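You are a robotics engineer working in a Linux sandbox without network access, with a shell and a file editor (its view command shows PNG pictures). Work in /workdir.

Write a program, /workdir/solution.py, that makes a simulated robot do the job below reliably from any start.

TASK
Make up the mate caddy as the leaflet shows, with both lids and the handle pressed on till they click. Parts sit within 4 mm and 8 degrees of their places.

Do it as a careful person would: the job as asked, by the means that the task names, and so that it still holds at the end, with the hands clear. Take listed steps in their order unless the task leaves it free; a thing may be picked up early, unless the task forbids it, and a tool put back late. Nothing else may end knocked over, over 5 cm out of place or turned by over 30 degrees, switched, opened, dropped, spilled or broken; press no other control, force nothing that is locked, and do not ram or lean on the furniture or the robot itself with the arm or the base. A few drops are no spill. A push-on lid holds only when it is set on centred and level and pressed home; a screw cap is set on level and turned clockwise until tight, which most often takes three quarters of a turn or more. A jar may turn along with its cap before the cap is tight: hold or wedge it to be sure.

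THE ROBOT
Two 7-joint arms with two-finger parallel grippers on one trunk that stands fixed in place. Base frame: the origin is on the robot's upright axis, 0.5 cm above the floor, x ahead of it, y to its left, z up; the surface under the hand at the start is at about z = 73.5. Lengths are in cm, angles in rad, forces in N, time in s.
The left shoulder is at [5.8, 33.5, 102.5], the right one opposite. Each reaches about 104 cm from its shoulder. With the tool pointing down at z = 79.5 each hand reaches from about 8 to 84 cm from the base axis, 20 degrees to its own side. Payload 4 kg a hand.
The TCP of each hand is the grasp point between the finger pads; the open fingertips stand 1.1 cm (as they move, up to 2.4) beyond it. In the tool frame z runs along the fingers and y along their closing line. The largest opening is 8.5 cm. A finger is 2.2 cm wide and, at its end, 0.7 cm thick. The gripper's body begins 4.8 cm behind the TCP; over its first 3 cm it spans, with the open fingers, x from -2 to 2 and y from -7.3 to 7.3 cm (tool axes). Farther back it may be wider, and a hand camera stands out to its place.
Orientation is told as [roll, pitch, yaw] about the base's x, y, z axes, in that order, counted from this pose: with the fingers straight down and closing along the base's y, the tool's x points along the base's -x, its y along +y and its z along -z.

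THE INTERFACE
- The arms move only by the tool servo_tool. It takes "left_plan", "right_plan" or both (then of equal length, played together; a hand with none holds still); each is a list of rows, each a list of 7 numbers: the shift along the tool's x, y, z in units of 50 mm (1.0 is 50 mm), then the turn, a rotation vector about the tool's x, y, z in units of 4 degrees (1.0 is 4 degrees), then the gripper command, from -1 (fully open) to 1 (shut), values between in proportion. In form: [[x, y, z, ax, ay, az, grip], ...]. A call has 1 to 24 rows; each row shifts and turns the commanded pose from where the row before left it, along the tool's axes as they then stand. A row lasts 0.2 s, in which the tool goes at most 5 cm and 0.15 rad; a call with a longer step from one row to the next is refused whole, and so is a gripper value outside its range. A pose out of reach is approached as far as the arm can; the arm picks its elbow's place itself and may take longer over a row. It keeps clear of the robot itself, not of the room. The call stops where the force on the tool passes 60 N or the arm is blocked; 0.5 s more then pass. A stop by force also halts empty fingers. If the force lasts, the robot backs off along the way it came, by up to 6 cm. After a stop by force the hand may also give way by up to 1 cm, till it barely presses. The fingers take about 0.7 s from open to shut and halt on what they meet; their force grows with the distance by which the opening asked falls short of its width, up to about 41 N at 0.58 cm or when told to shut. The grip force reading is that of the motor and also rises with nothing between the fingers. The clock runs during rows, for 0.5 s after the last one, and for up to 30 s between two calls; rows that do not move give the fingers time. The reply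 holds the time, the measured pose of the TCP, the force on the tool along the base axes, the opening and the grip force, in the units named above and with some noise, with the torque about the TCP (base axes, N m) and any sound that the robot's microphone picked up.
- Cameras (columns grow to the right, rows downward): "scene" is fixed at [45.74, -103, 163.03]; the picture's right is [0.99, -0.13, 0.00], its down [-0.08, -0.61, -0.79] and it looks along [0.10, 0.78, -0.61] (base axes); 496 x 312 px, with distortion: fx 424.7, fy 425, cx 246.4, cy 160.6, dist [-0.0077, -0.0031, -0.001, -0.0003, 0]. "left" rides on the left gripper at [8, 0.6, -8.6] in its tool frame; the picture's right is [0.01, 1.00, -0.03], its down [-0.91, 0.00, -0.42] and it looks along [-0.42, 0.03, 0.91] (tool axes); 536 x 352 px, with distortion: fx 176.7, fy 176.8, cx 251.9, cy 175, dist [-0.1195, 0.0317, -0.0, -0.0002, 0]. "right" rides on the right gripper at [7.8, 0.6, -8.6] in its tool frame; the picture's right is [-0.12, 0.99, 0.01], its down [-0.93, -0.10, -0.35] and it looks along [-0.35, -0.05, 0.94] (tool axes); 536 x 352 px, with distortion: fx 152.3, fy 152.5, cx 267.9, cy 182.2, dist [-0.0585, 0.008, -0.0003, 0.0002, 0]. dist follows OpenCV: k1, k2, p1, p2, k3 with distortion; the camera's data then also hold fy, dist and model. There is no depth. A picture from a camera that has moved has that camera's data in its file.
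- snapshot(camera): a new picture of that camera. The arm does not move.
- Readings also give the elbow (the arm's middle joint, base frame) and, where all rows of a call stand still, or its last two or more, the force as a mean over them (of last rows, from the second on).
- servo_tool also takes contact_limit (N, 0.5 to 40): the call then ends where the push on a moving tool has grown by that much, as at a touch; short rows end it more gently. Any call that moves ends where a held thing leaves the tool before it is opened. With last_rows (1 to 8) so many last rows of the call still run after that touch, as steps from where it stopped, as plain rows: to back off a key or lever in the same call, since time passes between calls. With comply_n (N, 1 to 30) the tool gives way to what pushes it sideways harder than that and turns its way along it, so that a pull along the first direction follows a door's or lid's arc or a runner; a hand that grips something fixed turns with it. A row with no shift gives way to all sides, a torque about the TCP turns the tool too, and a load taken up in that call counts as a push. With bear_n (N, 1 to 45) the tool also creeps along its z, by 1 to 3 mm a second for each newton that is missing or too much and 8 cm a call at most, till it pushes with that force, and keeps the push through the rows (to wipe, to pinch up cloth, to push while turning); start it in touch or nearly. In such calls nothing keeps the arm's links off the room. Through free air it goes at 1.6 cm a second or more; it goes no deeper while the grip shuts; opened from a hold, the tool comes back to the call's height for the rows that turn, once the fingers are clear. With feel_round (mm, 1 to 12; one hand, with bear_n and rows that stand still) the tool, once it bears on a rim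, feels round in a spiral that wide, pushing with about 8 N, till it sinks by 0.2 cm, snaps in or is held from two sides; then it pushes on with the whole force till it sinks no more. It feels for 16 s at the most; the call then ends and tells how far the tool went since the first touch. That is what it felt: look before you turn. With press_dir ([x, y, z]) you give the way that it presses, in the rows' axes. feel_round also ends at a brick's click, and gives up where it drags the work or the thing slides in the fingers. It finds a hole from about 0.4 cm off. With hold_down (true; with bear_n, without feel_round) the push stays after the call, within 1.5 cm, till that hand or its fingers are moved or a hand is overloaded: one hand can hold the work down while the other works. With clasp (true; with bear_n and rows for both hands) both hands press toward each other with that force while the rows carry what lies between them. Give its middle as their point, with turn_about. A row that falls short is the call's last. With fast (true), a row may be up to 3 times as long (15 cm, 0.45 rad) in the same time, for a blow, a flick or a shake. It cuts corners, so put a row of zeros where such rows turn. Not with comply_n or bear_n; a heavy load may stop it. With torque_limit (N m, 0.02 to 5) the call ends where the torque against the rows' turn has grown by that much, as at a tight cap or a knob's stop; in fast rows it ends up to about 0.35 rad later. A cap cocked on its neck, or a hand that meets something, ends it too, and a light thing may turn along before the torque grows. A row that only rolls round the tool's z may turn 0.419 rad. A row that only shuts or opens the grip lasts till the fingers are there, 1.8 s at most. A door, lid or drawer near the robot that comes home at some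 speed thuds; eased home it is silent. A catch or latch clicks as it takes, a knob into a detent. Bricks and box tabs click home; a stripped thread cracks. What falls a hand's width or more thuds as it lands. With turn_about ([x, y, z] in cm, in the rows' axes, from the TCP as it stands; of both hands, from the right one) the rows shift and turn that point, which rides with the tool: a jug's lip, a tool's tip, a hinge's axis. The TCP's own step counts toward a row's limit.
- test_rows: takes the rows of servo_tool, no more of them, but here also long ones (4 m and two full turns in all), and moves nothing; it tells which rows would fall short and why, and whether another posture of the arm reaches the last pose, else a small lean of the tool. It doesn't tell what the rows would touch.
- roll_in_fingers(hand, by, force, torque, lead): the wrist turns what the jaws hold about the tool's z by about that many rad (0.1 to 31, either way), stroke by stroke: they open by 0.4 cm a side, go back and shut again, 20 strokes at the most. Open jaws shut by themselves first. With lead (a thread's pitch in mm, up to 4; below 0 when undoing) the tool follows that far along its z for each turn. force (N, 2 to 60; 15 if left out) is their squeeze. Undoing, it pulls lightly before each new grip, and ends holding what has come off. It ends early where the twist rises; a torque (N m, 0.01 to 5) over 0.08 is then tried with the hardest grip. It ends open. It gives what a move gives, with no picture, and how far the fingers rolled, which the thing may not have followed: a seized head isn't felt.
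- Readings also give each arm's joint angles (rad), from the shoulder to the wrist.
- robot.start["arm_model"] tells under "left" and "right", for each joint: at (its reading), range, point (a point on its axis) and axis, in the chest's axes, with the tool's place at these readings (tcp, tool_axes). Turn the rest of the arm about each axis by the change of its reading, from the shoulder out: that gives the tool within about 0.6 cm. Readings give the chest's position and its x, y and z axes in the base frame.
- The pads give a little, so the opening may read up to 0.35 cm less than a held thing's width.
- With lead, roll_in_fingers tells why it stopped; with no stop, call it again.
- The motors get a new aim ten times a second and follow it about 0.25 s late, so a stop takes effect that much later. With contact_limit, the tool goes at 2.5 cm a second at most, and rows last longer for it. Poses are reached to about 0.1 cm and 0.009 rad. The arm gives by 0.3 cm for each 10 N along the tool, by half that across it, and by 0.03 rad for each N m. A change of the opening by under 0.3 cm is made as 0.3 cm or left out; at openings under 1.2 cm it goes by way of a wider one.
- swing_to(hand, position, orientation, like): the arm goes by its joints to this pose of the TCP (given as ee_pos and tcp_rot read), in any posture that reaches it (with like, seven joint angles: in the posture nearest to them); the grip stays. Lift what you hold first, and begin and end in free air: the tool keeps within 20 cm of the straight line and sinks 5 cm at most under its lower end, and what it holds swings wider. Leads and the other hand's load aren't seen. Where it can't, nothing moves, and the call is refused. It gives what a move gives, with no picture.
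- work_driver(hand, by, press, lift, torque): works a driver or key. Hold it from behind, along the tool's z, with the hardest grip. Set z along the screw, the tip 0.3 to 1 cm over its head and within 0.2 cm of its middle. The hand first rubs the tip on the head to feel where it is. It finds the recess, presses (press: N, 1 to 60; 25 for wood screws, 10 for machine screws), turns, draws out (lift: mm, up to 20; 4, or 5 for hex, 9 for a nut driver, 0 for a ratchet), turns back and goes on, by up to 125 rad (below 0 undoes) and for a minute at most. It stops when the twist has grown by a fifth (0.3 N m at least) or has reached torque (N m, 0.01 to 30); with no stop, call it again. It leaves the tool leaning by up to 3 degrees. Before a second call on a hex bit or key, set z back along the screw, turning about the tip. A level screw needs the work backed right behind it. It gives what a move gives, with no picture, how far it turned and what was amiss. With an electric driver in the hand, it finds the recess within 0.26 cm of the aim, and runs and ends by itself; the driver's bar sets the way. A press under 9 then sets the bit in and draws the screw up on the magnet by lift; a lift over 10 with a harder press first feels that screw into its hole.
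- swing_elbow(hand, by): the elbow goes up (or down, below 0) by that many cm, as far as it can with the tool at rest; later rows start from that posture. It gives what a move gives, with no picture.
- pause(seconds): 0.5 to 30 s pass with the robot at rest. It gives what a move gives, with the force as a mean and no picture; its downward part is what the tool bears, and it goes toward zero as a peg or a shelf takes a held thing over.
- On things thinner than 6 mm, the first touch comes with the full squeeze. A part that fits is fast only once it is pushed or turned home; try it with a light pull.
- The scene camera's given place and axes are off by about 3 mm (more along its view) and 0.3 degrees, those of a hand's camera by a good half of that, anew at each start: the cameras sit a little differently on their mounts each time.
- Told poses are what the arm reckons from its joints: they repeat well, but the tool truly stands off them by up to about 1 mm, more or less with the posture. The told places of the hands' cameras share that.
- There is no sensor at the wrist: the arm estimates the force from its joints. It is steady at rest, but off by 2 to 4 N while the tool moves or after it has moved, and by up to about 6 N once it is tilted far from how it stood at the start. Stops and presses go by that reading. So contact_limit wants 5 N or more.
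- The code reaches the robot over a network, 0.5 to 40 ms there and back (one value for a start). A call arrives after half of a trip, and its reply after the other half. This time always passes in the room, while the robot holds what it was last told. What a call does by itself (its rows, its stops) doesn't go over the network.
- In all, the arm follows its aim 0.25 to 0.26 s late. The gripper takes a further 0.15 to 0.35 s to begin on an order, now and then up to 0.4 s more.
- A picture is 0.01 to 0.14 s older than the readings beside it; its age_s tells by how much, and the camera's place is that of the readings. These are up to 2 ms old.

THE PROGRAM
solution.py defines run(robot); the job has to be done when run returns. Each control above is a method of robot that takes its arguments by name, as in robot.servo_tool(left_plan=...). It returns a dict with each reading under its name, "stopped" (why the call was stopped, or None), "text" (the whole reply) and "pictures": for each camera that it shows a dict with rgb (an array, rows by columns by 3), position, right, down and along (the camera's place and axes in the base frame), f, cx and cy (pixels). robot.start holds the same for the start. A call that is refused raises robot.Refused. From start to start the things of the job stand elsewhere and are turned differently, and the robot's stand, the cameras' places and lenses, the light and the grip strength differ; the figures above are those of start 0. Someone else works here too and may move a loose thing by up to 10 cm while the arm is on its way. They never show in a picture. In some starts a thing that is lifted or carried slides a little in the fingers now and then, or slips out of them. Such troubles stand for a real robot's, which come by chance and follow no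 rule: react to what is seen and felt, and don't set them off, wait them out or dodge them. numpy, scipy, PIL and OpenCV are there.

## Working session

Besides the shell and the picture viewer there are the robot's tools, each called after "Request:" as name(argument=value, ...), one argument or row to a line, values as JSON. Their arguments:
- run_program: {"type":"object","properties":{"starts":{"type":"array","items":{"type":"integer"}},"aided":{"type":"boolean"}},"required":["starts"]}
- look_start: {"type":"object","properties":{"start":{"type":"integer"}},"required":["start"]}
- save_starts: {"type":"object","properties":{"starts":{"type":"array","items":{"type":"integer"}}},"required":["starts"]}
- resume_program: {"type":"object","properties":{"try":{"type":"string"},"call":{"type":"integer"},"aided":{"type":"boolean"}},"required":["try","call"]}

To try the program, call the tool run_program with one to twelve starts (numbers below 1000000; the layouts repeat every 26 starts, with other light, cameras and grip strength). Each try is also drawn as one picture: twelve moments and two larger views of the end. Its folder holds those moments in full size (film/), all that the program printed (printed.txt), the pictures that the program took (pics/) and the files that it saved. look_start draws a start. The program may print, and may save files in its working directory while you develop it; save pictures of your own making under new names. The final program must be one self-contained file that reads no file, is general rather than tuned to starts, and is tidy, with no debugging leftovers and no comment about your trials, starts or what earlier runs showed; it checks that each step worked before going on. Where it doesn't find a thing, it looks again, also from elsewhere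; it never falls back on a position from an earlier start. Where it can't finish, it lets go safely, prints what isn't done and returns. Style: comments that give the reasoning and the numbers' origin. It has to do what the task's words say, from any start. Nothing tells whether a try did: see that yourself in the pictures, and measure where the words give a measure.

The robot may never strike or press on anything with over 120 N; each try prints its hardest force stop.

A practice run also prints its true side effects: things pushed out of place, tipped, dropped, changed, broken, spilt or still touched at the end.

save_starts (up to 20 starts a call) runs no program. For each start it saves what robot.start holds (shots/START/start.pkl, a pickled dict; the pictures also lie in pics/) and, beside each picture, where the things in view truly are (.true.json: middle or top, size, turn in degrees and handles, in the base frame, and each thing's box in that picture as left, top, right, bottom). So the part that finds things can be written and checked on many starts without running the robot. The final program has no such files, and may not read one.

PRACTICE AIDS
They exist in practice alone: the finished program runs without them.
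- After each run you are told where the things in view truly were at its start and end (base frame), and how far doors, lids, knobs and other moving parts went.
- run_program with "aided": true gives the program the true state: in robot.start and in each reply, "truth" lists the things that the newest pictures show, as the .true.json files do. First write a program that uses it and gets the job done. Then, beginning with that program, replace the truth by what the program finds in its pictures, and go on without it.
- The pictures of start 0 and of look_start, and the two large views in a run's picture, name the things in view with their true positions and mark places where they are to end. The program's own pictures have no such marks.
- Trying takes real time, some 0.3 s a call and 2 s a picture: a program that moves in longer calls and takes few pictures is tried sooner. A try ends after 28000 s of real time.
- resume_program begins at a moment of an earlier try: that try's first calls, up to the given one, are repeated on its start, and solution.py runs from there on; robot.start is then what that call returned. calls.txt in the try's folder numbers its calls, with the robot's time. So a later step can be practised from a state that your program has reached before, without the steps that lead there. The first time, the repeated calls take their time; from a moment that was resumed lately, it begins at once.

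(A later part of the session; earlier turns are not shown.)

```bash
cd /workdir/dev; cat src/c_then_scene.py
```

```text
# ----------------------------------------------------------------------------
# What is where
# ----------------------------------------------------------------------------

def things_of_the_job():
    """The plainest come first: what is found can't be taken for something else."""
    knob = Patch(DARK, rod(0.8, 1.2, 2.8))
    return [Thing("yerba tin", TIN, Patch(GREEN, rod(2.6, 0, TIN_HEIGHT))),
            Thing("mate caddy box", BOX, Patch(DARK, BOX.solids[0]), Patch(DARK, rod(1.05, 0, 6, pose(TUBE)))),
            Thing("mate gourd", GOURD, Patch(DARK, rod(2.6, 0.5, 6.4))),
            Thing("parts board", BOARD, Patch(PALE, BOARD.solids[0])),
            Thing("leaflet", LEAFLET, Patch(WHITE, LEAFLET.solids[0]),  # and its last two pictures
                  Patch(DARK, Block((-3, 3), (0, 0.3), (1.2, 4.2), SHEET)),
                  Patch(PALE, Block((8.5, 18), (0, 0.3), (2.2, 6), SHEET))),
            Thing("well plate", PLATE, Patch(PALE, PLATE.solids[0])),
            Thing("sugar tin", TIN, Patch(WHITE, rod(2.6, 0, TIN_HEIGHT))),
            Thing("yerba tin lid", LID, Patch(GREEN, rod(2.7, PLUG, 1.1)), knob),
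            Thing("sugar tin lid", LID, Patch(WHITE, rod(2.7, PLUG, 1.1)), knob),
            Thing("caddy handle", HANDLE, Patch(DARK, HANDLE.solids[2]),
                  *(Patch(ODD, leg) for leg in HANDLE.solids[:2])),
            Thing("bombilla", BOMBILLA, Patch(AMBER, rod(0.62, 9.5, 12)), Patch(ODD, rod(0.4, 0, 15.5)))]


class Census:
    """For a grid of points over the table, in what share of the pictures each
    is seen with each tint. Only where a thing really is do the pictures agree."""

    PITCH = 0.5

    def __init__(self, scene, views, known, middle=(72, -8), radius=76):
        self.table, self.levels = scene.table, {}
        self.views = [(view, view.tints.copy()) for view in views]
        ticks = np.arange(-radius, radius, self.PITCH)
        self.grid = np.stack(np.meshgrid(ticks[np.abs(ticks) < 52] + middle[0], ticks + middle[1], 0, indexing="ij"),
                             -1)[:, :, 0]
        self.off_table = scene.inside_edge(self.grid) < -2
        for (view, tints), thing in itertools.product(self.views, known):
            for patch in thing.patches:  # these tints are accounted for
                px, seen = view.project(apply(thing.pose, patch.skin * thing.scale))
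                if seen.any():
                    cv2.fillConvexPoly(tints[patch.tint], cv2.convexHull(np.rint(px[seen]).astype(np.int32)), 0)

    def level(self, k):
        if k not in self.levels:
            total, count = np.zeros((TABLE + 1, *self.grid.shape[:2]), np.float32), np.float32(0.7)
            for view, tints in self.views:
                px, seen = view.project(self.grid + (self.table + k * self.PITCH) * UP)
                u, v = np.rint(px[seen]).astype(int).T
                total[:, seen] += tints[:, v, u]
                count = count + seen
            self.levels[k] = total / count
        return self.levels[k]

    def table_edges(self):
        """The table's outline, as the lines that bound it."""
        plain = cv2.morphologyEx((self.level(0)[TABLE] > 0.5).astype(np.uint8), cv2.MORPH_OPEN, np.ones((7, 7)))
        _, labels, stats, _ = cv2.connectedComponentsWithStats(plain)
        return ConvexHull(self.grid[labels == 1 + stats[1:, cv2.CC_STAT_AREA].argmax(), :2]).equations

    def propose(self, thing, stances, count):
        """The likeliest poses, with their scores: the tint within each patch less
        that beside it. A stance is an attitude and a height above the table."""
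        rim = int((length(thing.shape.high - thing.shape.middle) * thing.scale + 2) / self.PITCH)
        nx, ny = self.grid.shape[:2]

        @cache
        def layer(k, tint, solid):
            return np.pad(np.where(self.off_table & solid, -1, self.level(k)[tint]), rim, "edge")

        def mean(points, tint, solid):
            cells = np.rint(points / self.PITCH).astype(int) + (rim, rim, 0)
            return sum(layer(k, tint, solid)[i:i + nx, j:j + ny] for i, j, k in cells.tolist()) / len(cells)

        peaks = []
        for axes, height in stances:
            at = thing.placed(axes, height * UP)
            score = 1
            for patch in thing.patches:
                beside = patch.air[np.abs(patch.outward @ axes[2]) < 0.5]
                contrast = mean(apply(at, patch.solid * thing.scale), patch.tint, True) - mean(
                    apply(at, beside * thing.scale), patch.tint, False)
                score = score * np.maximum(contrast, 0.01) ** (1 / len(thing.patches))
            for _ in range(max(2, count // len(stances))):
                i, j = np.unravel_index(score.argmax(), score.shape)
                peaks.append((float(score[i, j]), shifted(at, self.grid[i, j] + self.table * UP)))
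                score[max(i - 3, 0):i + 4, max(j - 3, 0):j + 4] = 0
        chosen = []
        for score, at in sorted(peaks, key=lambda peak: -peak[0]):
            if len(chosen) == count or score < max(0.03, 0.35 * chosen[0][0] if chosen else 0):
                break
            if all(thing.apart(at, other) > 0.7 + 0.04 * rim for _, other in chosen):
                chosen.append((score, at))
        return chosen


START_HEIGHTS = {PLATE: (0.5, 1.5), HANDLE: (BOARD_HEIGHT,), BOMBILLA: (BOARD_HEIGHT,)}
LEVEL = 1e-4  # rad; the doubt about the tilt of what stands flat
SEEN = 0.1  # a true pose has a support of 0.15 to 0.6, a chance one seldom this much
FOUND = 0.15  # what a pose needs that wasn't expected


class Scene:
    def __init__(self, link, arms):
        self.link, self.arms = link, arms
        # The task gives 3 mm and 0.3 degrees for the scene camera, a good half for the others.
        self.cameras = {"scene": Camera(0.4, 0.006), "left": Camera(0.17, 0.003), "right": Camera(0.17, 0.003)}
        self.things = {thing.name: thing for thing in things_of_the_job()}
        self.box, self.plate = self.things["mate caddy box"], self.things["well plate"]
        self.rest = Thing("ribbed rest", Shape([rod(11, 0, 1.9)], spacing=3))  # lies somewhere under the plate
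        self.table = 73.8  # a first guess, good to about 1 cm
        self.edges = np.zeros((1, 3))

    def known(self, *but):
        return [thing for thing in (*self.things.values(), self.rest) if thing.pose is not None and thing not in but]

    def missing(self):
        return [thing for thing in self.things.values() if thing.pose is None]

    def inside_edge(self, points):
        """How far points lie within the table's outline."""
        return -(points[..., :2] @ self.edges[:, :2].T + self.edges[:, 2]).max(-1)

    def picture(self, camera):
        picture = self.link.robot.snapshot(camera=camera)["pictures"][camera]
        return View(self.cameras[camera], picture, np.vstack([arm.balls() for arm in self.arms]), self.table)

    def cargo(self, thing):
        return [other for other in self.known() if other.seated and thing is self.box]

    def others(self, thing, at):
        """The other things as they would stand with this one in that pose."""
        others = []
        for other in self.known(thing, self.rest):
            others.append(copy.copy(other))
            if other in self.cargo(thing):
                others[-1].pose = at @ inverse(thing.pose) @ other.pose
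        return others

    def fit(self, thing, views, belief, slack=0.3, restarts=0):
        blockers = [thing, *self.others(thing, belief.pose)]
        return max(fit(thing, views, belief, start, slack, blockers) for start in [None, *belief.draws(restarts)])

    def sight(self, thing, views, *how):
        """A fit that counts only as far as the thing's tints are there too:
        wood grain and shadows offer many edges."""
        seen = self.fit(thing, views, *how)
        blockers = self.others(thing, seen.pose)
        for patch in thing.patches:
            points = apply(seen.pose, patch.solid * seen.scale)
            tints = np.concatenate([sample(view.tints[patch.tint], view.project(points)[0][None])[0]
                                    [view.sees(points, blockers)] for view in views])
            seen.support *= ramp((tints.sum() + 0.6) / (len(tints) + 2), 0.02, 0.3)
        return seen

    def lettering(self, tin, at, views):
        """How much the colour comes and goes along the upper part of a tin's wall,
        less that in the lower part. The name is printed near the mouth."""
        outward, band = circle(1, 0.15)[0][:, None, None], np.arange(4.9, 7, 0.25)
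        points = apply(at[None], (2.6 * outward + np.array([band, TIN_HEIGHT - band])[..., None] * UP) * tin.scale)
        total = 0.0
        for view in views:
            facing = (unit(view.eye - points) * (outward @ at[:3, :3].T)).sum(-1) > 0.4
            shown = (view.sees(points, self.others(tin, at)) & facing).all((1, 2))
            colours = np.log(sample(view.rgb, view.project(points)[0].reshape(1, -1, 2)) + 30).reshape(points.shape)
            ripple = length(np.diff(colours, axis=2)).sum(2) - length(colours[:, :, -1] - colours[:, :, 0])
            total += ripple[shown].sum(0) @ (1, -1)
        return total

    def overlaps(self, thing, at):
        """Whether it would be where something else is. On the flat things it may lie."""
        points = apply(at, thing.shape.points * thing.scale)
        return any(np.mean(other.distance(points) < (0.1 if other.shape in TOPPLED else -0.25)) > 0.3
                   for other in self.known(thing, self.rest, *self.cargo(thing)))

    def choose(self, thing, views, proposals, belief):
        """The best of the proposed poses, by tints and edges together."""
        slack = 1.5 if thing.shape is LEAFLET else 0.7
        found = [(score, self.sight(thing, views, belief(at), slack)) for score, at in proposals]
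        found = [(score * seen.support, seen) for score, seen in found if not self.overlaps(thing, seen.pose)]
        if not found:
            return Sighting(0.0, thing.pose, thing.scale, 0)
        best = max(found)[1]
        return max(best, self.sight(thing, views, belief(best.pose), slack / 2, 4))

    def take_stock(self, views):
        """Find what isn't known yet. It all stands upright: the plate on its rest,
        the handle and the bombilla on the board, the leaflet facing the robot.
        The first thing found tells the table's height and the set's scale."""
        if not self.known():
            self.edges = Census(self, views, []).table_edges()
        for thing in self.missing():
            first = not self.known()
            yaws = [0] if thing.round else range(-130, -50, 4) if thing.shape is LEAFLET else range(0, 360, 4)
            heights = (-1, 0, 1) if first else START_HEIGHTS.get(thing.shape, (0,))
            stances = [(turn(UP * yaw * DEG), height) for yaw in yaws for height in heights]
            tilt = 0.06 if thing is self.plate else LEVEL
            belief = partial(Belief, shift=(0.6, 0.6, 0.6 if len(heights) > 1 else 0.15), angle=(tilt, tilt, 0.05),
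                             scale=0.05 if first or thing.shape is LEAFLET else 1e-5)
            seen = self.choose(thing, views, Census(self, views, self.known()).propose(thing, stances, 10), belief)
            if seen.support > SEEN:
                thing.pose, thing.scale = seen.pose, seen.scale
                if len(self.known()) <= 3:
                    self.calibrate(views)
                if thing is self.plate:
                    self.rest.pose = pose((*thing.pose[:2, 3], self.table))

    def calibrate(self, views):
        things = [thing for thing in self.known(self.rest) if thing.shape not in (LEAFLET, BOARD)]
        if things:
            calibrate(things, views)
            self.table = (self.box if self.box in things else things[0]).pose[2, 3]
            for thing in self.things.values():
                if thing.shape is not LEAFLET:
                    thing.scale = things[0].scale

    def check_ends(self, thing, views):
        """The box and the plate look much the same either way round: compare both ways."""
        ways = [thing.pose @ pose(axes=turn(UP * yaw)) for yaw in (0, np.pi)]
        thing.pose = max(self.fit(thing, views, self.resting(at)) for at in ways).pose

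    def resting(self, at, doubt=0.3):
        """The belief about a thing at rest: what stands level stays so."""
        tilt = LEVEL if lean(at) < 0.002 else 0.015
        if tilt == LEVEL and abs(at[2, 3] - self.table) < 0.3:
            return Belief(shifted(at, (self.table - at[2, 3]) * UP), (doubt, doubt, 0.06), (tilt, tilt, doubt / 10))
        return Belief(at, (doubt, doubt, doubt / 3), (tilt, tilt, doubt / 10))

    def move(self, thing, to):
        for other in self.cargo(thing):
            other.pose = to @ inverse(thing.pose) @ other.pose
        thing.pose = to

    def seek(self, thing, views, radius, stances, belief, count=5):
        """The best sighting within that radius of where it was. What has been
        put into the box hides much of it, but shows where it is."""
        census = Census(self, views, self.known(thing, *self.cargo(thing)), thing.middle(), radius)
        proposals = [(score, at @ inverse(lead.pose) @ thing.pose) for lead in (thing, *self.cargo(thing)[:2])
                     for score, at in census.propose(lead, stances(lead), count)]
        return self.choose(thing, views, proposals, belief)

    def pushed(self, thing):
        """The stances that it may have after a push."""
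        heights = {round(thing.bottom(thing.pose) - self.table, 1)}
        if min(heights) > 0.5 and thing.shape is not BOMBILLA:  # it may have left what it stood on
            heights.add(0.0)
        yaws = [0] if thing.round and lean(thing.pose) < 0.3 else sorted(range(-25, 26, 5), key=abs)
        return [(turn(UP * yaw * DEG) @ thing.pose[:3, :3], height) for yaw in yaws for height in heights]

    def fallen(self, thing):
        """The stances that it may have after a fall: on the table, the board or
        the box, or leaning on them."""
        if thing is self.box or thing.seated:
            return self.pushed(thing)
        stances = []
        for axes in TUMBLES[thing.shape]:
            pace = 360 if thing.round and abs(axes[2, 2]) > 0.99 else 20 if thing.shape in (TIN, GOURD, LID) else 6
            stances += [(turn(UP * yaw * DEG) @ axes, height) for yaw in range(0, 360, pace)
                        for height in (0, BOARD_HEIGHT, 2.8, LEDGE + 0.9, FLOOR + TIN_HEIGHT - 0.3)]
        return stances

    def track(self, thing, views, closely=True):
        """Keep up with a thing that someone may have pushed. Whether it was seen.
        All but the thin bombilla still fit in part after a small push, so that a
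        close watch always looks for a better fit round about."""
        seen = self.sight(thing, views, self.resting(thing.pose))
        if (closely and thing.shape is not BOMBILLA) or (seen.count > 60 and seen.support < SEEN):
            rival = self.seek(thing, views, 14, self.pushed, partial(self.resting, doubt=0.6))
            if rival.beats(seen) and rival.support > FOUND:
                seen = rival
        if seen.support > SEEN and (closely or thing.apart(seen.pose, thing.pose) > 2):
            self.move(thing, seen.pose)
        return seen.support > SEEN

    def review(self, views, focus):
        """Track the one thing closely, and see that the others still stand where they did."""
        for thing in self.known(focus, self.rest, self.things["leaflet"], *(arm.load for arm in self.arms)):
            if not thing.seated:
                self.track(thing, views, False)
        return self.track(focus, views)

    def recover(self, thing, views, radius):
        """Find a thing that may have fallen. Whether it was seen."""
        belief = partial(self.resting, doubt=0.6) if thing is self.box else partial(Belief, shift=0.6, angle=0.12)
        seen = self.sight(thing, views, self.resting(thing.pose))
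        for rival in (self.sight(thing, views, belief(thing.pose), 0.5, 6),
                      self.seek(thing, views, radius, self.fallen, belief, 16)):
            if rival.beats(seen):
                seen = rival
        if thing.shape is TIN and self.lettering(thing, seen.pose, views) < -1:
            seen.pose = seen.pose @ pose(TIN_HEIGHT * thing.scale * UP, turn(EX * np.pi))
        if seen.support > FOUND:
            self.move(thing, seen.pose)
            if thing is self.plate:
                self.check_ends(thing, views)
        return seen.support > FOUND

    def inspect(self, part, views):
        """Refit a part that sits in the box; only the bombilla is free to lean
        there. Whether it was seen."""
        middle, tilt = pose(part.middle()), 0.03 if part.shape is BOMBILLA else 0.002
        upright = middle @ pose(axes=tilting(part.pose[:3, 2], UP)) @ inverse(middle) @ part.pose
        seen = self.fit(part, views, Belief(upright, (0.2, 0.2, 0.05), (tilt, tilt, 0.01), middle), 0.15)
        rival = self.fit(part, views, Belief(part.pose, 0.3, 0.03, middle), 0.3, 6)
        if rival.beats(seen):
            seen = rival
        if seen.support > SEEN:
            part.pose = seen.pose
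        return seen.support > SEEN

    def inspect_load(self, arm, views):
        """See how the part sits in the fingers: as it did, or has it slid? Along
        the closing line it can't. Whether it was seen."""
        part, pinch_point = arm.load, arm.tool @ pose(1.2 * UP)
        seen = self.fit(part, views, Belief(part.pose, (0.15, 0.06, 0.12), 0.02, pinch_point), 0.15)
        slid = self.fit(part, views, Belief(part.pose, (0.8, 0.08, 0.8), (0.05, 0.1, 0.05), pinch_point), 0.5, 12)
        if slid.beats(seen):
            seen = slid
        if seen.support > SEEN:
            part.pose, arm.hold = seen.pose, inverse(arm.tool) @ seen.pose
        return seen.support > SEEN

    def clings(self, part, arm, views):
        """Whether a part that was let go has come along on a finger."""
        left, carried = (self.fit(part, views, Belief(at, 0.5, 0.05), 0.5, 4) for at in (part.pose, arm.tool @ arm.hold))
        return carried.beats(left) and carried.support > FOUND
```

```bash
cd /workdir/dev; cat src/d_arm.py
```

```text
# ----------------------------------------------------------------------------
# The arms
# ----------------------------------------------------------------------------

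FULL_OPENING = 8.53
TOOL_DOWN = np.diag([-1.0, 1.0, -1.0])  # the tool's axes at roll = pitch = yaw = 0
CAMERA_AT = np.array([8.0, 0.0, -8.5])  # in the tool's axes, as is
GAZE = unit([-0.2, 0, 1])  # the middle of what it sees past the fingers


class Setback(Exception):
    """A try at a step has failed, and the step is to be begun afresh."""

    def __init__(self, why, lost=True):
        super().__init__(why)
        self.lost = lost  # whether the part has to be looked for again


def fingertip(opening):
    """How far the tips stand beyond the TCP. They swing on links of 5.7 cm,
    from 1.1 cm when open to 2.4 cm when shut."""
    return 2.4 - 5.7 + np.sqrt(5.7 ** 2 - (opening / 2 - 0.6) ** 2)


def hand_balls(opening):
    """The hand as balls (x, y, z, radius) in the tool's axes."""
    tip, pad = fingertip(opening), opening / 2
    finger = [(x, pad + 0.4, tip - 0.4 - 0.6 * k, 0.4) for x in (-0.7, 0, 0.7) for k in range(6)]
    finger += [(0, pad + 0.75, tip - 2.2, 0.7), (0, pad + 0.95, tip - 3.4, 0.9)]
    for x in (-0.8, 0.8):
        finger += [(*p, 1.1) for p in np.linspace((x, pad + 1.1, tip - 5.0), (x, 1.3, -8.0), 4)]
    finger += [(*p, 1.5) for p in np.linspace((0, pad + 2.2, tip - 5.6), (0, 5.2 + 0.1 * pad, -8.5), 4)]
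    body = [(x, y, -5.8, 1.1) for x in (-1.2, 1.2) for y in (-1.5, 0, 1.5)]
    body += [(0, 0, -8, 2.6), (0, 0, -10.8, 4.2)] + [(0, 0, z, 4.9) for z in range(-15, -32, -4)]
    fittings = [(9.2, 0, -11.0, 2.6), (6, 0, -13, 2.2), (-5, 0, -12.5, 3.2), (6.5, 3, -18, 3), (6.5, -3, -18, 3)]
    finger = np.array(finger)
    return np.vstack([finger, finger * (1, -1, 1, 1), body, fittings])


def placed_balls(m, balls):
    return np.c_[apply(m, balls[:, :3]), balls[:, 3]]


def tool_axes(yaw, pitch=0.0):
    """Tool down, pitched about its closing line, then turned about the vertical."""
    return turn(UP * yaw) @ turn(EY * pitch) @ TOOL_DOWN


def line(start, end, pace, turn_pace=0.1):
    """Poses from start (left out) to end, at most pace cm apart."""
    step = offset(end, start)
    n = int(max(1, np.ceil(length(step[:3]) / pace), np.ceil(length(step[3:]) / turn_pace)))
    return [nudged(start, step * k / n) for k in range(1, n + 1)]


class Link:
    """The robot and its latest readings, shared by both arms."""

    def __init__(self, robot):
        self.robot, self.readings = robot, robot.start

    def call(self, control, **arguments):
        self.readings = getattr(self.robot, control)(**arguments)
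        return self.readings


class Arm:
    def __init__(self, link, side):
        self.link, self.side = link, side
        start = link.robot.start
        model = start["arm_model"][side]
        joints = np.array(model["point"])
        self.shoulder = np.r_[joints[0, :2], joints[1, 2]] + start["chest position"]
        self.upper, self.fore = length(joints[3] - joints[1]), length(joints[5] - joints[3])
        self.hand = length(model["tcp"] - joints[5])
        self.reach = self.upper + self.fore - 1.5  # leaves the elbow bent by 0.4 rad
        self.mirror = np.sign(self.shoulder[1])  # the right arm's rolling joints count the other way
        self.home = pose(self.shoulder + (17, 32 * self.mirror, -1), tool_axes(np.pi))  # out to the side
        self.aim = self.tool  # the commanded pose, from which rows count
        self.asked = FULL_OPENING
        self.load = None  # the thing in the fingers,
        self.hold = None  # and its pose in the tool's axes
        self.heard = ""

    def reading(self, name):
        return np.array(self.link.readings[f"{self.side}_{name}"], float)

    @property
    def tool(self):
        return pose(self.reading("ee_pos"),
                    Rotation.from_euler("xyz", self.reading("tcp_rot")).as_matrix() @ TOOL_DOWN)

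    @property
    def opening(self):
        return float(self.reading("grip_width"))

    @property
    def twisted(self):
        """Whether the elbow has gone round behind the shoulder, which uses up the first joint's range."""
        return abs(self.reading("joint angles")[2]) > np.pi / 2

    def balls(self):
        """The whole arm as it stands."""
        tool, elbow = self.tool, self.reading("elbow")
        joints = [tool[:3, 3] - self.hand * tool[:3, 2], elbow, self.shoulder, self.shoulder - 28 * UP]
        links = np.vstack([np.linspace(a, b, 9) for a, b in zip(joints, joints[1:])])
        return np.vstack([placed_balls(tool, hand_balls(self.opening)), np.c_[links, np.full(len(links), 5.8)]])

    def posture(self, tools):
        """Joint angles and elbow for tool poses, with the elbow at its highest:
        so the links stay far above the table."""
        y, z = tools[..., :3, 1], tools[..., :3, 2]
        wrist = tools[..., :3, 3] - self.hand * z - self.shoulder
        span, out = length(wrist), unit(wrist * (1, 1, 0))
        bend = np.arccos(np.clip((span ** 2 - self.upper ** 2 - self.fore ** 2)
                                 / (2 * self.upper * self.fore), -1, 1))
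        lift = (np.arccos(wrist[..., 2] / span)
                - np.arctan2(self.fore * np.sin(bend), self.upper + self.fore * np.cos(bend)))
        upper, fore = (np.sin(a)[..., None] * out + np.cos(a)[..., None] * UP for a in (lift, lift + bend))
        elbow_axis, wrist_axis = np.cross(UP, out), unit(np.cross(fore, z))

        def roll(a, b, about):
            return self.mirror * np.arctan2((np.cross(a, b) * about).sum(-1), (a * b).sum(-1))

        angles = [roll(out, EX, UP), lift, 0 * lift, bend, roll(elbow_axis, wrist_axis, fore),
                  np.arccos(np.clip((fore * z).sum(-1), -1, 1)), roll(-wrist_axis, y, z)]
        return np.stack(angles, -1), self.shoulder + self.upper * upper

    def strain(self, tools):
        """0 for an easy pose, growing towards the joints' limits, a straight shoulder,
        elbow or wrist, or the other hand's home, and infinite just short of them."""
        q = np.moveaxis(self.posture(tools)[0], -1, 0)
        wrist = tools[..., :2, 3] - self.hand * tools[..., :2, 2]
        room = length(wrist - self.home[:2, 3] * (1, -1))
        total = 0.0
        for value, easy, limit in ((q[1], 0.15, -0.03), (q[3], 0.65, 0.38), (q[3], 2.2, 2.45), (abs(q[4]), 1.6, 2.6),
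                                   (q[5], 0.6, 0.3), (q[5], 1.8, 1.98), (abs(q[6]), 2.2, 2.9), (room, 32, 21)):
            share = np.maximum((value - easy) / (limit - easy), 0)
            total = total + np.where(share > 1, np.inf, share ** 2)
        return total

    def drawn_in(self, tools):
        """The poses, each moved level towards the shoulder till it is in reach."""
        wrist = tools[..., :3, 3] - self.hand * tools[..., :3, 2] - self.shoulder
        level = wrist * (1, 1, 0)
        most = np.sqrt(np.maximum(self.reach ** 2 - wrist[..., 2] ** 2, 1))
        return shifted(tools, -unit(level) * np.maximum(length(level) - most, 0)[..., None])

    def moved(self, reply):
        """Book-keeping after any motion. The joints' play puts the tool up to
        1 mm and 0.009 rad off its aim, now this way, now that, so a small
        difference is believed only by half."""
        self.heard += reply["text"].lower()
        miss = offset(self.tool, self.aim)
        small = length(miss[:3]) < 0.3 and length(miss[3:]) < 0.02
        self.aim = nudged(self.aim, miss * (0.5 if small else 1.0))
        if self.load:
            self.load.pose = self.tool @ self.hold
        return length(miss[:3]) < 1.0 and length(miss[3:]) < 0.06

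    def follow(self, poses, **options):
        """Go through the poses, a row for each. False if stopped or short."""
        for first in range(0, len(poses), 24):
            chain = [self.aim, *poses[first:first + 24]]
            steps = [inverse(a) @ b for a, b in zip(chain, chain[1:])]
            grip = float(np.clip(1 - 2 * self.asked / FULL_OPENING, -1, 1))
            rows = [np.r_[s[:3, 3] / 5, turn_vector(s[:3, :3]) / (4 * DEG), grip].tolist() for s in steps]
            reply = self.link.call("servo_tool", **{self.side + "_plan": rows}, **options)
            self.aim = chain[-1]
            if reply["stopped"]:  # the aim then lies on the way, as far as the tool got
                way = [p for a, b in zip(chain, chain[1:]) for p in line(a, b, 0.05, 0.01)]
                self.aim = min(way, key=lambda p, at=self.tool: np.abs(p - at).sum())
            if not self.moved(reply) or reply["stopped"]:
                return False
        return True

    def go(self, tool, pace=1.5, **options):
        return self.follow(line(self.aim, tool, pace), **options)

    def settle(self, tool, points=((0, 0, 2),), within=0.08):
        """Go to a pose and trim till the given points of the tool are there."""
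        for _ in range(4):
            self.go(tool, 1.0)
            if length(apply(self.tool, points) - apply(tool, points)).max() < within:
                break

    def set_opening(self, opening):
        self.asked = min(max(opening, 0.0), FULL_OPENING)
        self.follow([self.aim])

    def swing(self, tool):
        """Go by the joints, into the elbow-up posture; only high above the table."""
        try:
            reply = self.link.call(
                "swing_to", hand=self.side, position=tool[:3, 3].tolist(), like=self.posture(tool)[0].tolist(),
                orientation=Rotation.from_matrix(tool[:3, :3] @ TOOL_DOWN).as_euler("xyz").tolist())
        except self.link.robot.Refused:
            self.go(tool, 4.0)
        else:
            self.aim = tool
            self.moved(reply)

    def raise_elbow(self):
        """Rows let the elbow drift; put it back where the plans expect it."""
        if self.posture(self.tool)[1][2] - self.reading("elbow")[2] > 2.5:
            with suppress(self.link.robot.Refused):
                self.moved(self.link.call("swing_elbow", hand=self.side, by=20))
```

```bash
cd /workdir/dev; cat src/e_plan.py
```

```text
# ----------------------------------------------------------------------------
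# Planning: grasps, ways and viewpoints
# ----------------------------------------------------------------------------

@dataclass
class Grasp:
    tool: np.ndarray  # the tool's pose in the part's axes
    width: float
    cost: float
    kind: tuple  # grasps of one kind differ only by a symmetry of the part
    firm: bool = True  # False: good for carrying it, not for fitting it


@dataclass
class Plan:
    arm: Arm
    grasp: Grasp
    goal: np.ndarray  # the pose in which the part is to be set down
    cost: float
    final: bool  # False: only put down on the table, to be taken anew


@dataclass
class Stage:
    """A pose in which a part can be left."""
    pose: np.ndarray
    costs: np.ndarray  # of each grasp there, for each arm
    onward: float  # the cost of getting it from there to its seat


PITCHES = np.array([0, 10, -10, 20, -20, 30, -30, 40, -40, 50, -50, 62, -62]) * DEG


def pinch(centre, depth, width, yaw, pitch):
    """The tool's pose for a pinch at `centre`. The pads' lowest corner lies
    `depth` lower, and their level section through the centre is centred on it."""
    slope = max(np.tan(abs(pitch)), 1e-6)
    outer = min(depth * slope, 2.5)
    inner = max(-depth / slope, outer - 2.2 / np.cos(pitch))
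    side = -np.sign(pitch) or 1.0  # the lowest corner's side, along the tool's x
    corner = centre + turn(UP * yaw) @ (side * (outer + inner) / 2, 0, -depth)
    axes = tool_axes(yaw, pitch)
    return pose(corner - axes @ (1.1 * side, 0, fingertip(width)), axes)


def pitch_cost(pitch):
    return (pitch / (22 * DEG)) ** 2


def round_grasps(scale, toppled, holds, lying_holds):
    """Pinches across the axis. A hold is the height, the depth and the width of
    one. A toppled part is taken aslant, from its nearer end, so that the hand
    also clears the table once it has turned the part through a right angle."""
    spins = [pose(axes=turn(UP * k * 15 * DEG)) for k in range(24)]
    grasps = []
    for rank, (height, depth, width) in enumerate(np.array(holds) * scale):
        grasps += [Grasp(spin @ pinch(height * UP, depth, width, 0, pitch), width, 2 * rank + pitch_cost(pitch),
                         (rank, pitch)) for pitch in PITCHES for spin in spins]
    for end, (height, depth, width) in zip((1, -1) if toppled else (), np.array(lying_holds) * scale):
        grasps += [Grasp(spin @ pose(axes=ON_SIDE.T) @ pinch(height * EX, depth, width, yaw, end * pitch * np.cos(yaw)),
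                         width, 1, (end, pitch, yaw), end > 0)
                   for pitch in np.array([0, 20, 30, 40, 50]) * DEG for yaw in (0, np.pi) for spin in spins]
    return grasps


def plate_grasps(scale, toppled):
    """The plate is too wide for the jaws, and fingers on its rim would foul the
    box, so it is pinched by a web between two wells. The tips go right through
    where there is room below."""
    grasps = []
    for (xa, ra), (xb, rb) in zip(WELLS, WELLS[1:]):
        x, width = (xa + ra + xb - rb) / 2 * scale, (xb - rb - xa - ra) * scale
        for pitch, yaw, through in itertools.product(PITCHES[:9], (np.pi / 2, -np.pi / 2), (True, False)):
            depth = 0.55 + 0.9 * abs(np.sin(pitch)) if through else 0.22 * scale
            grasps.append(Grasp(pinch(np.array([x, 0, 0.3 * scale]), depth, width, yaw, pitch), width,
                                pitch_cost(pitch) * (1 if through else 3) + 0.3 * abs(x) - 1.0 * through,
                                (len(grasps),)))
    return grasps


def handle_grasps(scale, toppled):
    """Pinches on the middle of the bar. Straight from above the bar would hide
    the legs from the hand's camera, so the hand is rolled about it. A finger
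    can't get under a bar that lies on the table, so a toppled handle is stood
    up by one of its legs."""
    bar, width = pose(BAR_HEIGHT * scale * UP), 1.8 * scale
    ends = [pose(axes=turn(UP * yaw)) for yaw in (0, np.pi)]
    grasps = [Grasp(end @ bar @ pose(axes=turn(EX * roll)) @ pinch(np.zeros(3), 1.5, width, 0, pitch), width,
                    pitch_cost(pitch) + ((abs(roll) - 25 * DEG) / (15 * DEG)) ** 2, (pitch, roll))
              for pitch in PITCHES[:9] for roll in np.array([25, -25, 35, -35, 50, -50]) * DEG for end in ends]
    if toppled:
        flat, leg = TOPPLED[HANDLE], 0.5 * scale
        for end, yaw in itertools.product(ends, (0, np.pi)):
            lying = end @ pose(axes=flat.T)
            grasps += [Grasp(lying @ pinch(flat @ bar[:3, 3], 0.75 * scale, width, yaw, pitch), width, 1,
                             ("bar", yaw, pitch), False) for pitch in PITCHES[:7]]
            grasps += [Grasp(lying @ pinch(flat @ (x, 0, 12.5) * scale, 0.75 * scale, leg, yaw - np.pi / 2,
                                           pitch * np.cos(yaw)), leg, 1, (x, yaw, pitch), False)
                       for x in (13.05, -13.05) for pitch in np.array([20, 30, 40, 50]) * DEG]
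    return grasps


@dataclass
class Step:
    """How one part goes into the caddy; lengths at scale 1."""
    seat: np.ndarray  # its origin in the box's axes
    entry: float  # how far above that it begins to go in
    grasps: Callable
    spare: float  # by how much the jaws open wider than it, to take it
    stand_off: float  # how far the hand backs away till the tips are clear of it
    guide: str = ""  # the part that it goes into, if not the box itself
    clicks: bool = False


def tin_step(well):
    return Step(np.array([well[0], 0, FLOOR]), WALL - FLOOR,
                partial(round_grasps, holds=[(6.2, 1.4, 5.2)], lying_holds=[(5.8, 1.1, 5.2), (2.0, 1.1, 5.2)]),
                2.0, 5.0, "well plate")


def lid_step(well, tin):
    return Step(np.array([well[0], 0, FLOOR + TIN_HEIGHT - PLUG]), PLUG + 0.5,
                partial(round_grasps, holds=[(2.1, 0.65, 1.55)], lying_holds=[]), 1.8, 4.0, tin, clicks=True)


# In the leaflet's order: the plate, with its large well at the tube's end; the
# green tin in the far well and the white one in the middle; their lids; the
# gourd in the large well; the bombilla in the tube; the handle.
STEPS = {
    "well plate": Step(LEDGE * UP, 6.0 - LEDGE, plate_grasps, 1.5, 5.0),
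    "yerba tin": tin_step(WELLS[0]),
    "sugar tin": tin_step(WELLS[1]),
    "yerba tin lid": lid_step(WELLS[0], "yerba tin"),
    "sugar tin lid": lid_step(WELLS[1], "sugar tin"),
    "mate gourd": Step(np.array([WELLS[2][0], 0, FLOOR]), WALL - FLOOR,
                       partial(round_grasps, holds=[(6.8, 1.1, 5.0)], lying_holds=[(6.6, 1.1, 5.0), (3.4, 1.1, 5.7)]),
                       2.2, 4.5, "well plate"),
    "bombilla": Step(TUBE + FLOOR * UP, 6.0 - FLOOR,
                     partial(round_grasps, holds=[(10.8, 1.2, 1.28), (14.2, 1.2, 0.76)],
                             lying_holds=[(10.75, 0.48, 1.28)]), 1.8, 8.0),
    "caddy handle": Step(SOCKET_FLOOR * UP, WALL - SOCKET_FLOOR, handle_grasps, 2.2, 5.0, clicks=True),
}
HOVER = 1.0  # cm between a part and its opening while they are lined up
LIFT = 2.0  # cm by which a part is first raised
BLOCKED = 1e5  # the cost of a way that touches something


def backed(tools, by):
    return shifted(tools, -by * tools[..., :3, 2])


class Planner:
    def __init__(self, scene, arms):
        self.scene, self.arms = scene, arms

    def clearance(self, tools, balls, skip=(), table=True):
        """For each tool pose, the least gap between its balls and anything."""
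        points = apply(tools, balls[:, :3])
        gaps = points[..., 2] - self.scene.table if table else np.full(points.shape[:2], np.inf)
        for thing in self.scene.known():
            if thing not in skip:
                gaps = np.minimum(gaps, thing.distance(points, 8.0))
        return (gaps - balls[:, 3]).min(1)

    def gap_to_arm(self, arm, tools, other):
        """The least gap between an arm in these poses and the other as it stands."""
        wrists, elbows = backed(tools, arm.hand)[:, :3, 3], arm.posture(tools)[1]
        links = np.vstack([np.linspace(a, b, 6).reshape(-1, 3) for a, b in ((wrists, elbows), (elbows, arm.shoulder))])
        balls = self.moving_balls(arm)
        tree = cKDTree(other.balls()[:, :3])
        return min((tree.query(apply(tools, balls[:, :3]))[0] - balls[:, 3]).min(),
                   tree.query(links)[0].min() - 5.8) - 5.8

    @staticmethod
    def moving_balls(arm):
        balls = hand_balls(arm.opening)
        if arm.load:
            skin = arm.load.skin(arm.hold)
            balls = np.vstack([balls, np.c_[skin, np.full(len(skin), 0.1)]])
        return balls

    def place(self, part):
        """Where the leaflet wants it."""
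        return self.scene.box.pose @ pose(STEPS[part.name].seat * part.scale)

    def seat(self, part):
        """Where it will go in: the part that takes it has some play of its own."""
        step, place = STEPS[part.name], self.place(part)
        if not step.guide:
            return place
        mouth = apply(self.scene.things[step.guide].pose, (step.seat - STEPS[step.guide].seat) * part.scale)
        return shifted(place, (mouth - place[:3, 3]) * (1, 1, 0))

    def free_spots(self, part, attitude, count):
        """Poses in which it could be put down, well clear of the rest and near
        the middle of what the hands reach: that many for each of its turns."""
        spots = np.mgrid[36:76:3.0, -42:43:3.0, 0:1].reshape(3, -1).T
        chosen = []
        for yaw in range(0, 1 if part.round and attitude[2, 2] > 0.9 else 360, 45):
            at = part.placed(turn(UP * yaw * DEG) @ attitude, self.scene.table * UP)
            points = part.skin(at) + spots[:, None]
            gaps = np.min([thing.distance(points, 8.0) for thing in self.scene.known(part)]
                          + [self.scene.inside_edge(points) - 3], (0, 2))
            costs = np.where(gaps > 2.5, 0.1 * length(spots - (50, 0, 0)) - np.minimum(gaps, 9), np.inf)
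            for _ in range(count):
                if np.isfinite(costs.min()):
                    chosen.append(shifted(at, spots[costs.argmin()]))
                    costs[length(spots - spots[costs.argmin()]) < 10] = np.inf
        return chosen

    def lift(self, arm):
        """How far the load has to go straight up to come free."""
        rises = np.arange(LIFT, 9, 0.5)
        points = apply(arm.load.pose, arm.load.shape.points * arm.load.scale) + rises[:, None, None] * UP
        gaps = np.min([thing.distance(points) for thing in self.scene.known(arm.load)], (0, 2))
        return rises[np.minimum(gaps, 1.0).argmax()]

    def grasp_costs(self, arm, part, grasps, at, rise, spare):
        """The cost of each grasp on the part in pose `at`: infinite unless the
        hand can get there, back away and raise the part."""
        step = STEPS[part.name]
        tools = at @ np.array([g.tool for g in grasps])
        stations = [tools, backed(tools, step.stand_off / 2), backed(tools, step.stand_off)]
        costs = np.max([arm.strain(t) for t in (*stations, shifted(tools, rise * UP))], 0)
        costs += 0.3 * pitch_cost(np.pi - lean(tools))
        widths = np.array([g.width for g in grasps])
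        for width in np.unique(widths[np.isfinite(costs)]):
            rows = (widths == width) & np.isfinite(costs)
            balls = hand_balls(min(width + spare, FULL_OPENING))
            gap = np.min([self.clearance(t[rows], balls, [part, self.scene.rest], False) for t in stations], 0)
            shut = hand_balls(width)
            heights = apply(tools[rows], shut[:, :3])[..., 2] - shut[:, 3] - self.scene.table
            low = (heights < np.where(shut[:, 3] > 0.5, 0.5, -0.05)).any(1)  # only the tips may graze the table
            costs[rows] += np.where(low | (gap < 0.05), np.inf, 2.5 * np.maximum(1.2 - gap, 0) ** 2)
        return costs

    def transfer(self, grasps, at, takes, stage):
        """The best plan from pose `at` to a stage, given each arm's costs of taking
        the part. It may be put down in any pose that its symmetry makes the same.
        Where it is only put on the table, an awkward grasp matters less."""
        tools = np.array([g.tool for g in grasps])
        kinds = {}
        for k, grasp in enumerate(grasps):
            kinds.setdefault(grasp.kind, []).append(k)
        kinds = np.array(list(kinds.values()))
        first, second = kinds[:, :, None], kinds[:, None, :]
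        before, after = (np.array([arm.posture(m @ tools)[0][:, 6] for arm in self.arms]) for m in (at, stage.pose))
        costs = ((takes + [g.cost for g in grasps])[:, first] + stage.costs[:, second]
                 + 0.15 * np.abs(before[:, first] - after[:, second]))
        side, kind, i, j = np.unravel_index(costs.argmin(), costs.shape)
        final = stage.onward == 0
        return Plan(self.arms[side], grasps[kinds[kind, i]],
                    stage.pose @ tools[kinds[kind, j]] @ inverse(tools[kinds[kind, i]]),
                    costs.min() * (1 if final else 0.5) + stage.onward, final)

    def plan(self, part, failed=()):
        """The next move that gets a part to its seat. Where no one grasp serves
        well at both ends, it is first stood on a free patch of table; a toppled
        part may even have to be laid down another way round before that."""
        step, toppled = STEPS[part.name], lean(part.pose) > 1 and part.shape in TOPPLED
        if toppled and part.round:  # count its turn about its axis from where it touches the table
            axis = part.pose[:3, 2]
            level = unit(np.cross(UP, axis))
            part.pose = pose(part.pose[:3, 3], np.c_[np.cross(level, axis), level, axis])
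        grasps = step.grasps(part.scale, toppled)

        def costs(at, rise=LIFT, spare=step.spare):
            return np.array([self.grasp_costs(arm, part, grasps, at, rise, spare) for arm in self.arms])

        def cheapest(at, takes, stages):
            plans = [self.transfer(grasps, at, takes, stage) for stage in stages]
            return min(plans, key=lambda plan: plan.cost)

        takes = costs(part.pose)
        for tried in failed:
            takes[self.arms.index(tried.arm)] += [1.5 * (g.kind == tried.grasp.kind) for g in grasps]
        seat = self.seat(part)
        puts = np.where([g.firm for g in grasps], costs(seat, step.entry * part.scale + HOVER, 1.0), np.inf)
        stages = [Stage(seat, puts, 0.0)]
        detour = {BOMBILLA: 30.0, HANDLE: 9.0}.get(part.shape, 3.0)  # these two topple easily
        for attitude, count in [(np.eye(3), 6 if part.round else 3)] + [(TOPPLED.get(part.shape), 2)] * int(toppled):
            if cheapest(part.pose, takes, stages).cost < 1.7 * detour:
                break
            spots = [(spot, costs(spot)) for spot in self.free_spots(part, attitude, count)]
            stages += [Stage(spot, there, cheapest(spot, there, stages).cost + detour) for spot, there in spots]
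            detour = 3.0
        best = cheapest(part.pose, takes, stages)
        if np.isinf(best.cost):
            raise Setback("no hand can get at it")
        return best

    def can_put(self, arm, tool):
        """Whether the hand itself has room and reach in that pose."""
        return (self.clearance(tool[None], hand_balls(arm.opening), [arm.load, self.scene.rest])[0] > -0.25
                and length((arm.drawn_in(tool) - tool)[:3, 3]) < 0.5)

    def refuge(self, arm):
        """A free spot at which the hand could put down what it holds, as it holds it."""
        part = arm.load
        attitude = TOPPLED.get(part.shape) if part.shape is BOMBILLA or lean(part.pose) > 1 else None
        spots = self.free_spots(part, np.eye(3) if attitude is None else attitude, 3)
        spins = range(0, 360, 30 if part.round else 180)
        grasps = [Grasp(pose(axes=turn(UP * spin * DEG)) @ inverse(arm.hold), arm.opening, 0, ()) for spin in spins]
        options = [(cost, spot @ grasp.tool @ arm.hold) for spot in spots
                   for grasp, cost in zip(grasps, self.grasp_costs(arm, part, grasps, spot, LIFT, 1.0))]
        cost, spot = min(options, key=lambda option: option[0], default=(np.inf, None))
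        return spot if np.isfinite(cost) else None

    def sweep(self, arm, start, end, bow):
        """Poses from start to end on a level way, bowed sideways by `bow` cm,
        turning the way round that the last joint allows."""
        def headed(m):
            tilt = tilting(-UP, m[:3, 2])
            x = tilt.T @ m[:3, 0]
            return np.arctan2(x[1], x[0]), turn_vector(tilt)

        (yaw_a, tilt_a), (yaw_b, tilt_b) = headed(start), headed(end)
        qa, qb = arm.posture(start)[0], arm.posture(end)[0]
        by_joints = -arm.mirror * (qb[6] - qa[6] + qb[0] - qa[0] + 0.5 * (qb[4] - qa[4]))
        spin = by_joints + (yaw_b - yaw_a - by_joints + np.pi) % (2 * np.pi) - np.pi
        rest = turn_vector(turn(-UP * spin) @ end[:3, :3] @ start[:3, :3].T)
        chord = (end - start)[:3, 3] * (1, 1, 0)
        aside = np.cross(UP, unit(chord + 1e-6 * EY))
        n = int(max(2, (length(chord) + 2 * abs(bow)) / 2.5, (abs(spin) + length(rest)) / 0.12)) + 1
        poses = []
        for u in np.linspace(0, 1, n + 1):
            if arm.load:  # the load stays upright
                axes = turn(UP * spin * u) @ turn(rest * u) @ start[:3, :3]
            else:
                axes = turn(tilt_a + (tilt_b - tilt_a) * u) @ turn(UP * spin * u) @ turn(-tilt_a) @ start[:3, :3]
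            poses.append(pose(start[:3, 3] + chord * u + aside * bow * np.sin(np.pi * u), axes))
        return np.array(poses)

    def way(self, arm, end, bow):
        """The cheapest heights along one sweep: a shortest path through a grid
        of stations by heights. A load is carried low, so that it can't fall
        far; an empty hand travels above everything."""
        start = arm.aim
        sweep = self.sweep(arm, start, end, bow)
        low, high = sorted([start[2, 3], end[2, 3]])
        heights = np.r_[np.linspace(low, high, int((high - low) / 2) + 2),
                        np.arange(high + 2, max(self.scene.table + 42, high + 3), 2.0)]
        grid = np.repeat(sweep[:, None], len(heights), 1)
        grid[..., 2, 3] = heights
        grid = arm.drawn_in(grid).reshape(-1, 4, 4)
        index = np.arange(len(grid)).reshape(len(sweep), -1)
        first = index[0, np.abs(heights - start[2, 3]).argmin()]
        last = index[-1, np.abs(heights - end[2, 3]).argmin()]
        balls = self.moving_balls(arm)
        gap = self.clearance(grid, balls, [arm.load], False)
        above = (apply(grid, balls[:, :3])[..., 2] - balls[:, 3]).min(1) - self.scene.table
        gap = np.minimum(gap, above + 1.5)
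        costs = 1 + np.minimum(arm.strain(grid), 300) + 3 * np.maximum(3 - gap, 0) ** 2
        costs[index[1:]] += BLOCKED * (gap[index[1:]] < 0.5)  # straight up is always a way out
        costs += 0.3 * np.maximum(above, 0) if arm.load else 0.1 * np.maximum(20 - above, 0)
        costs[[first, last]] = 1
        pairs = [(index[:, :-1], index[:, 1:]), (index[:, 1:], index[:, :-1]), (index[:-1], index[1:]),
                 (index[:-1, :-1], index[1:, 1:]), (index[:-1, 1:], index[1:, :-1])]
        a, b = (np.concatenate([pair[k].ravel() for pair in pairs]) for k in (0, 1))
        weights = costs[b] * (1 + 0.1 * length(grid[a, :3, 3] - grid[b, :3, 3]))
        total, before = dijkstra(csr_matrix((weights, (a, b)), (len(grid),) * 2), indices=first,
                                 return_predecessors=True)
        nodes = [last]
        while before[nodes[-1]] != first:
            nodes.append(before[nodes[-1]])
        return total[last], [*grid[nodes[:0:-1]], end]

    def route(self, arm, end):
        bows = (0, 9, -9, 18, -18) if arm.load else (0,)
        cost, nodes = min((self.way(arm, end, bow) for bow in bows), key=lambda w: w[0])
        if cost > BLOCKED:
            cost, nodes = min((self.way(arm, end, bow) for bow in (13, -13, 27, -27)), key=lambda w: w[0])
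        if cost > BLOCKED:
            raise Setback("there is no clear way")
        return [p for a, b in zip([arm.aim] + nodes, nodes) for p in line(a, b, 4.8, 0.145)]

    def viewpoint(self, arm, target, distance, taken, other):
        """An easy pose from which the hand's camera has a clear view of a point,
        from another side than the views taken. With `other`, that arm stays
        where it is."""
        tilts = [np.zeros(3)] + [t for angle in (14, 28, 42, 56) for t in circle(angle * DEG, 18 * DEG)[0]]
        axes = (turn(tilts)[:, None] @ np.array([tool_axes(k * 30 * DEG) for k in range(12)])).reshape(-1, 3, 3)
        tools = np.tile(np.eye(4), (len(axes), 1, 1))
        tools[:, :3, :3], tools[:, :3, 3] = axes, target - axes @ (CAMERA_AT + distance * GAZE)
        costs = arm.strain(tools) + 0.15 * pitch_cost(np.pi - lean(tools))
        costs += 0.05 * np.abs(arm.posture(tools)[0][:, 6] - arm.posture(arm.aim)[0][6])
        for view in taken:
            angle = np.arccos(np.clip(axes @ GAZE @ unit(target - view.eye), -1, 1))
            costs += 4 * np.maximum(1 - angle / (40 * DEG), 0)
            costs += 0.6 * np.maximum(axes[:, :, 1] @ view.pose[:3, 0], 0) ** 2
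        balls = hand_balls(FULL_OPENING)
        rows = np.argsort(costs)[:min(300, np.isfinite(costs).sum())]
        sight = np.c_[CAMERA_AT + np.linspace(3, distance - 5, 12)[:, None] * GAZE, np.zeros(12)]
        costs[rows] += 3 * (self.clearance(tools[rows], sight) < 0.8)
        if other:
            body = other.balls()
            gaps = length(apply(tools[rows], sight[:, :3])[:, :, None] - body[:, :3]) - body[:, 3]
            costs[rows] += 5 * (gaps.min((1, 2)) < 0.5)
        for tool in tools[rows[np.argsort(costs[rows])]]:
            if self.clearance(tool[None], balls)[0] > 3.5 and not (other and self.gap_to_arm(arm, tool[None], other) < 2):
                return tool
        raise Setback("there is no place to look from")
```

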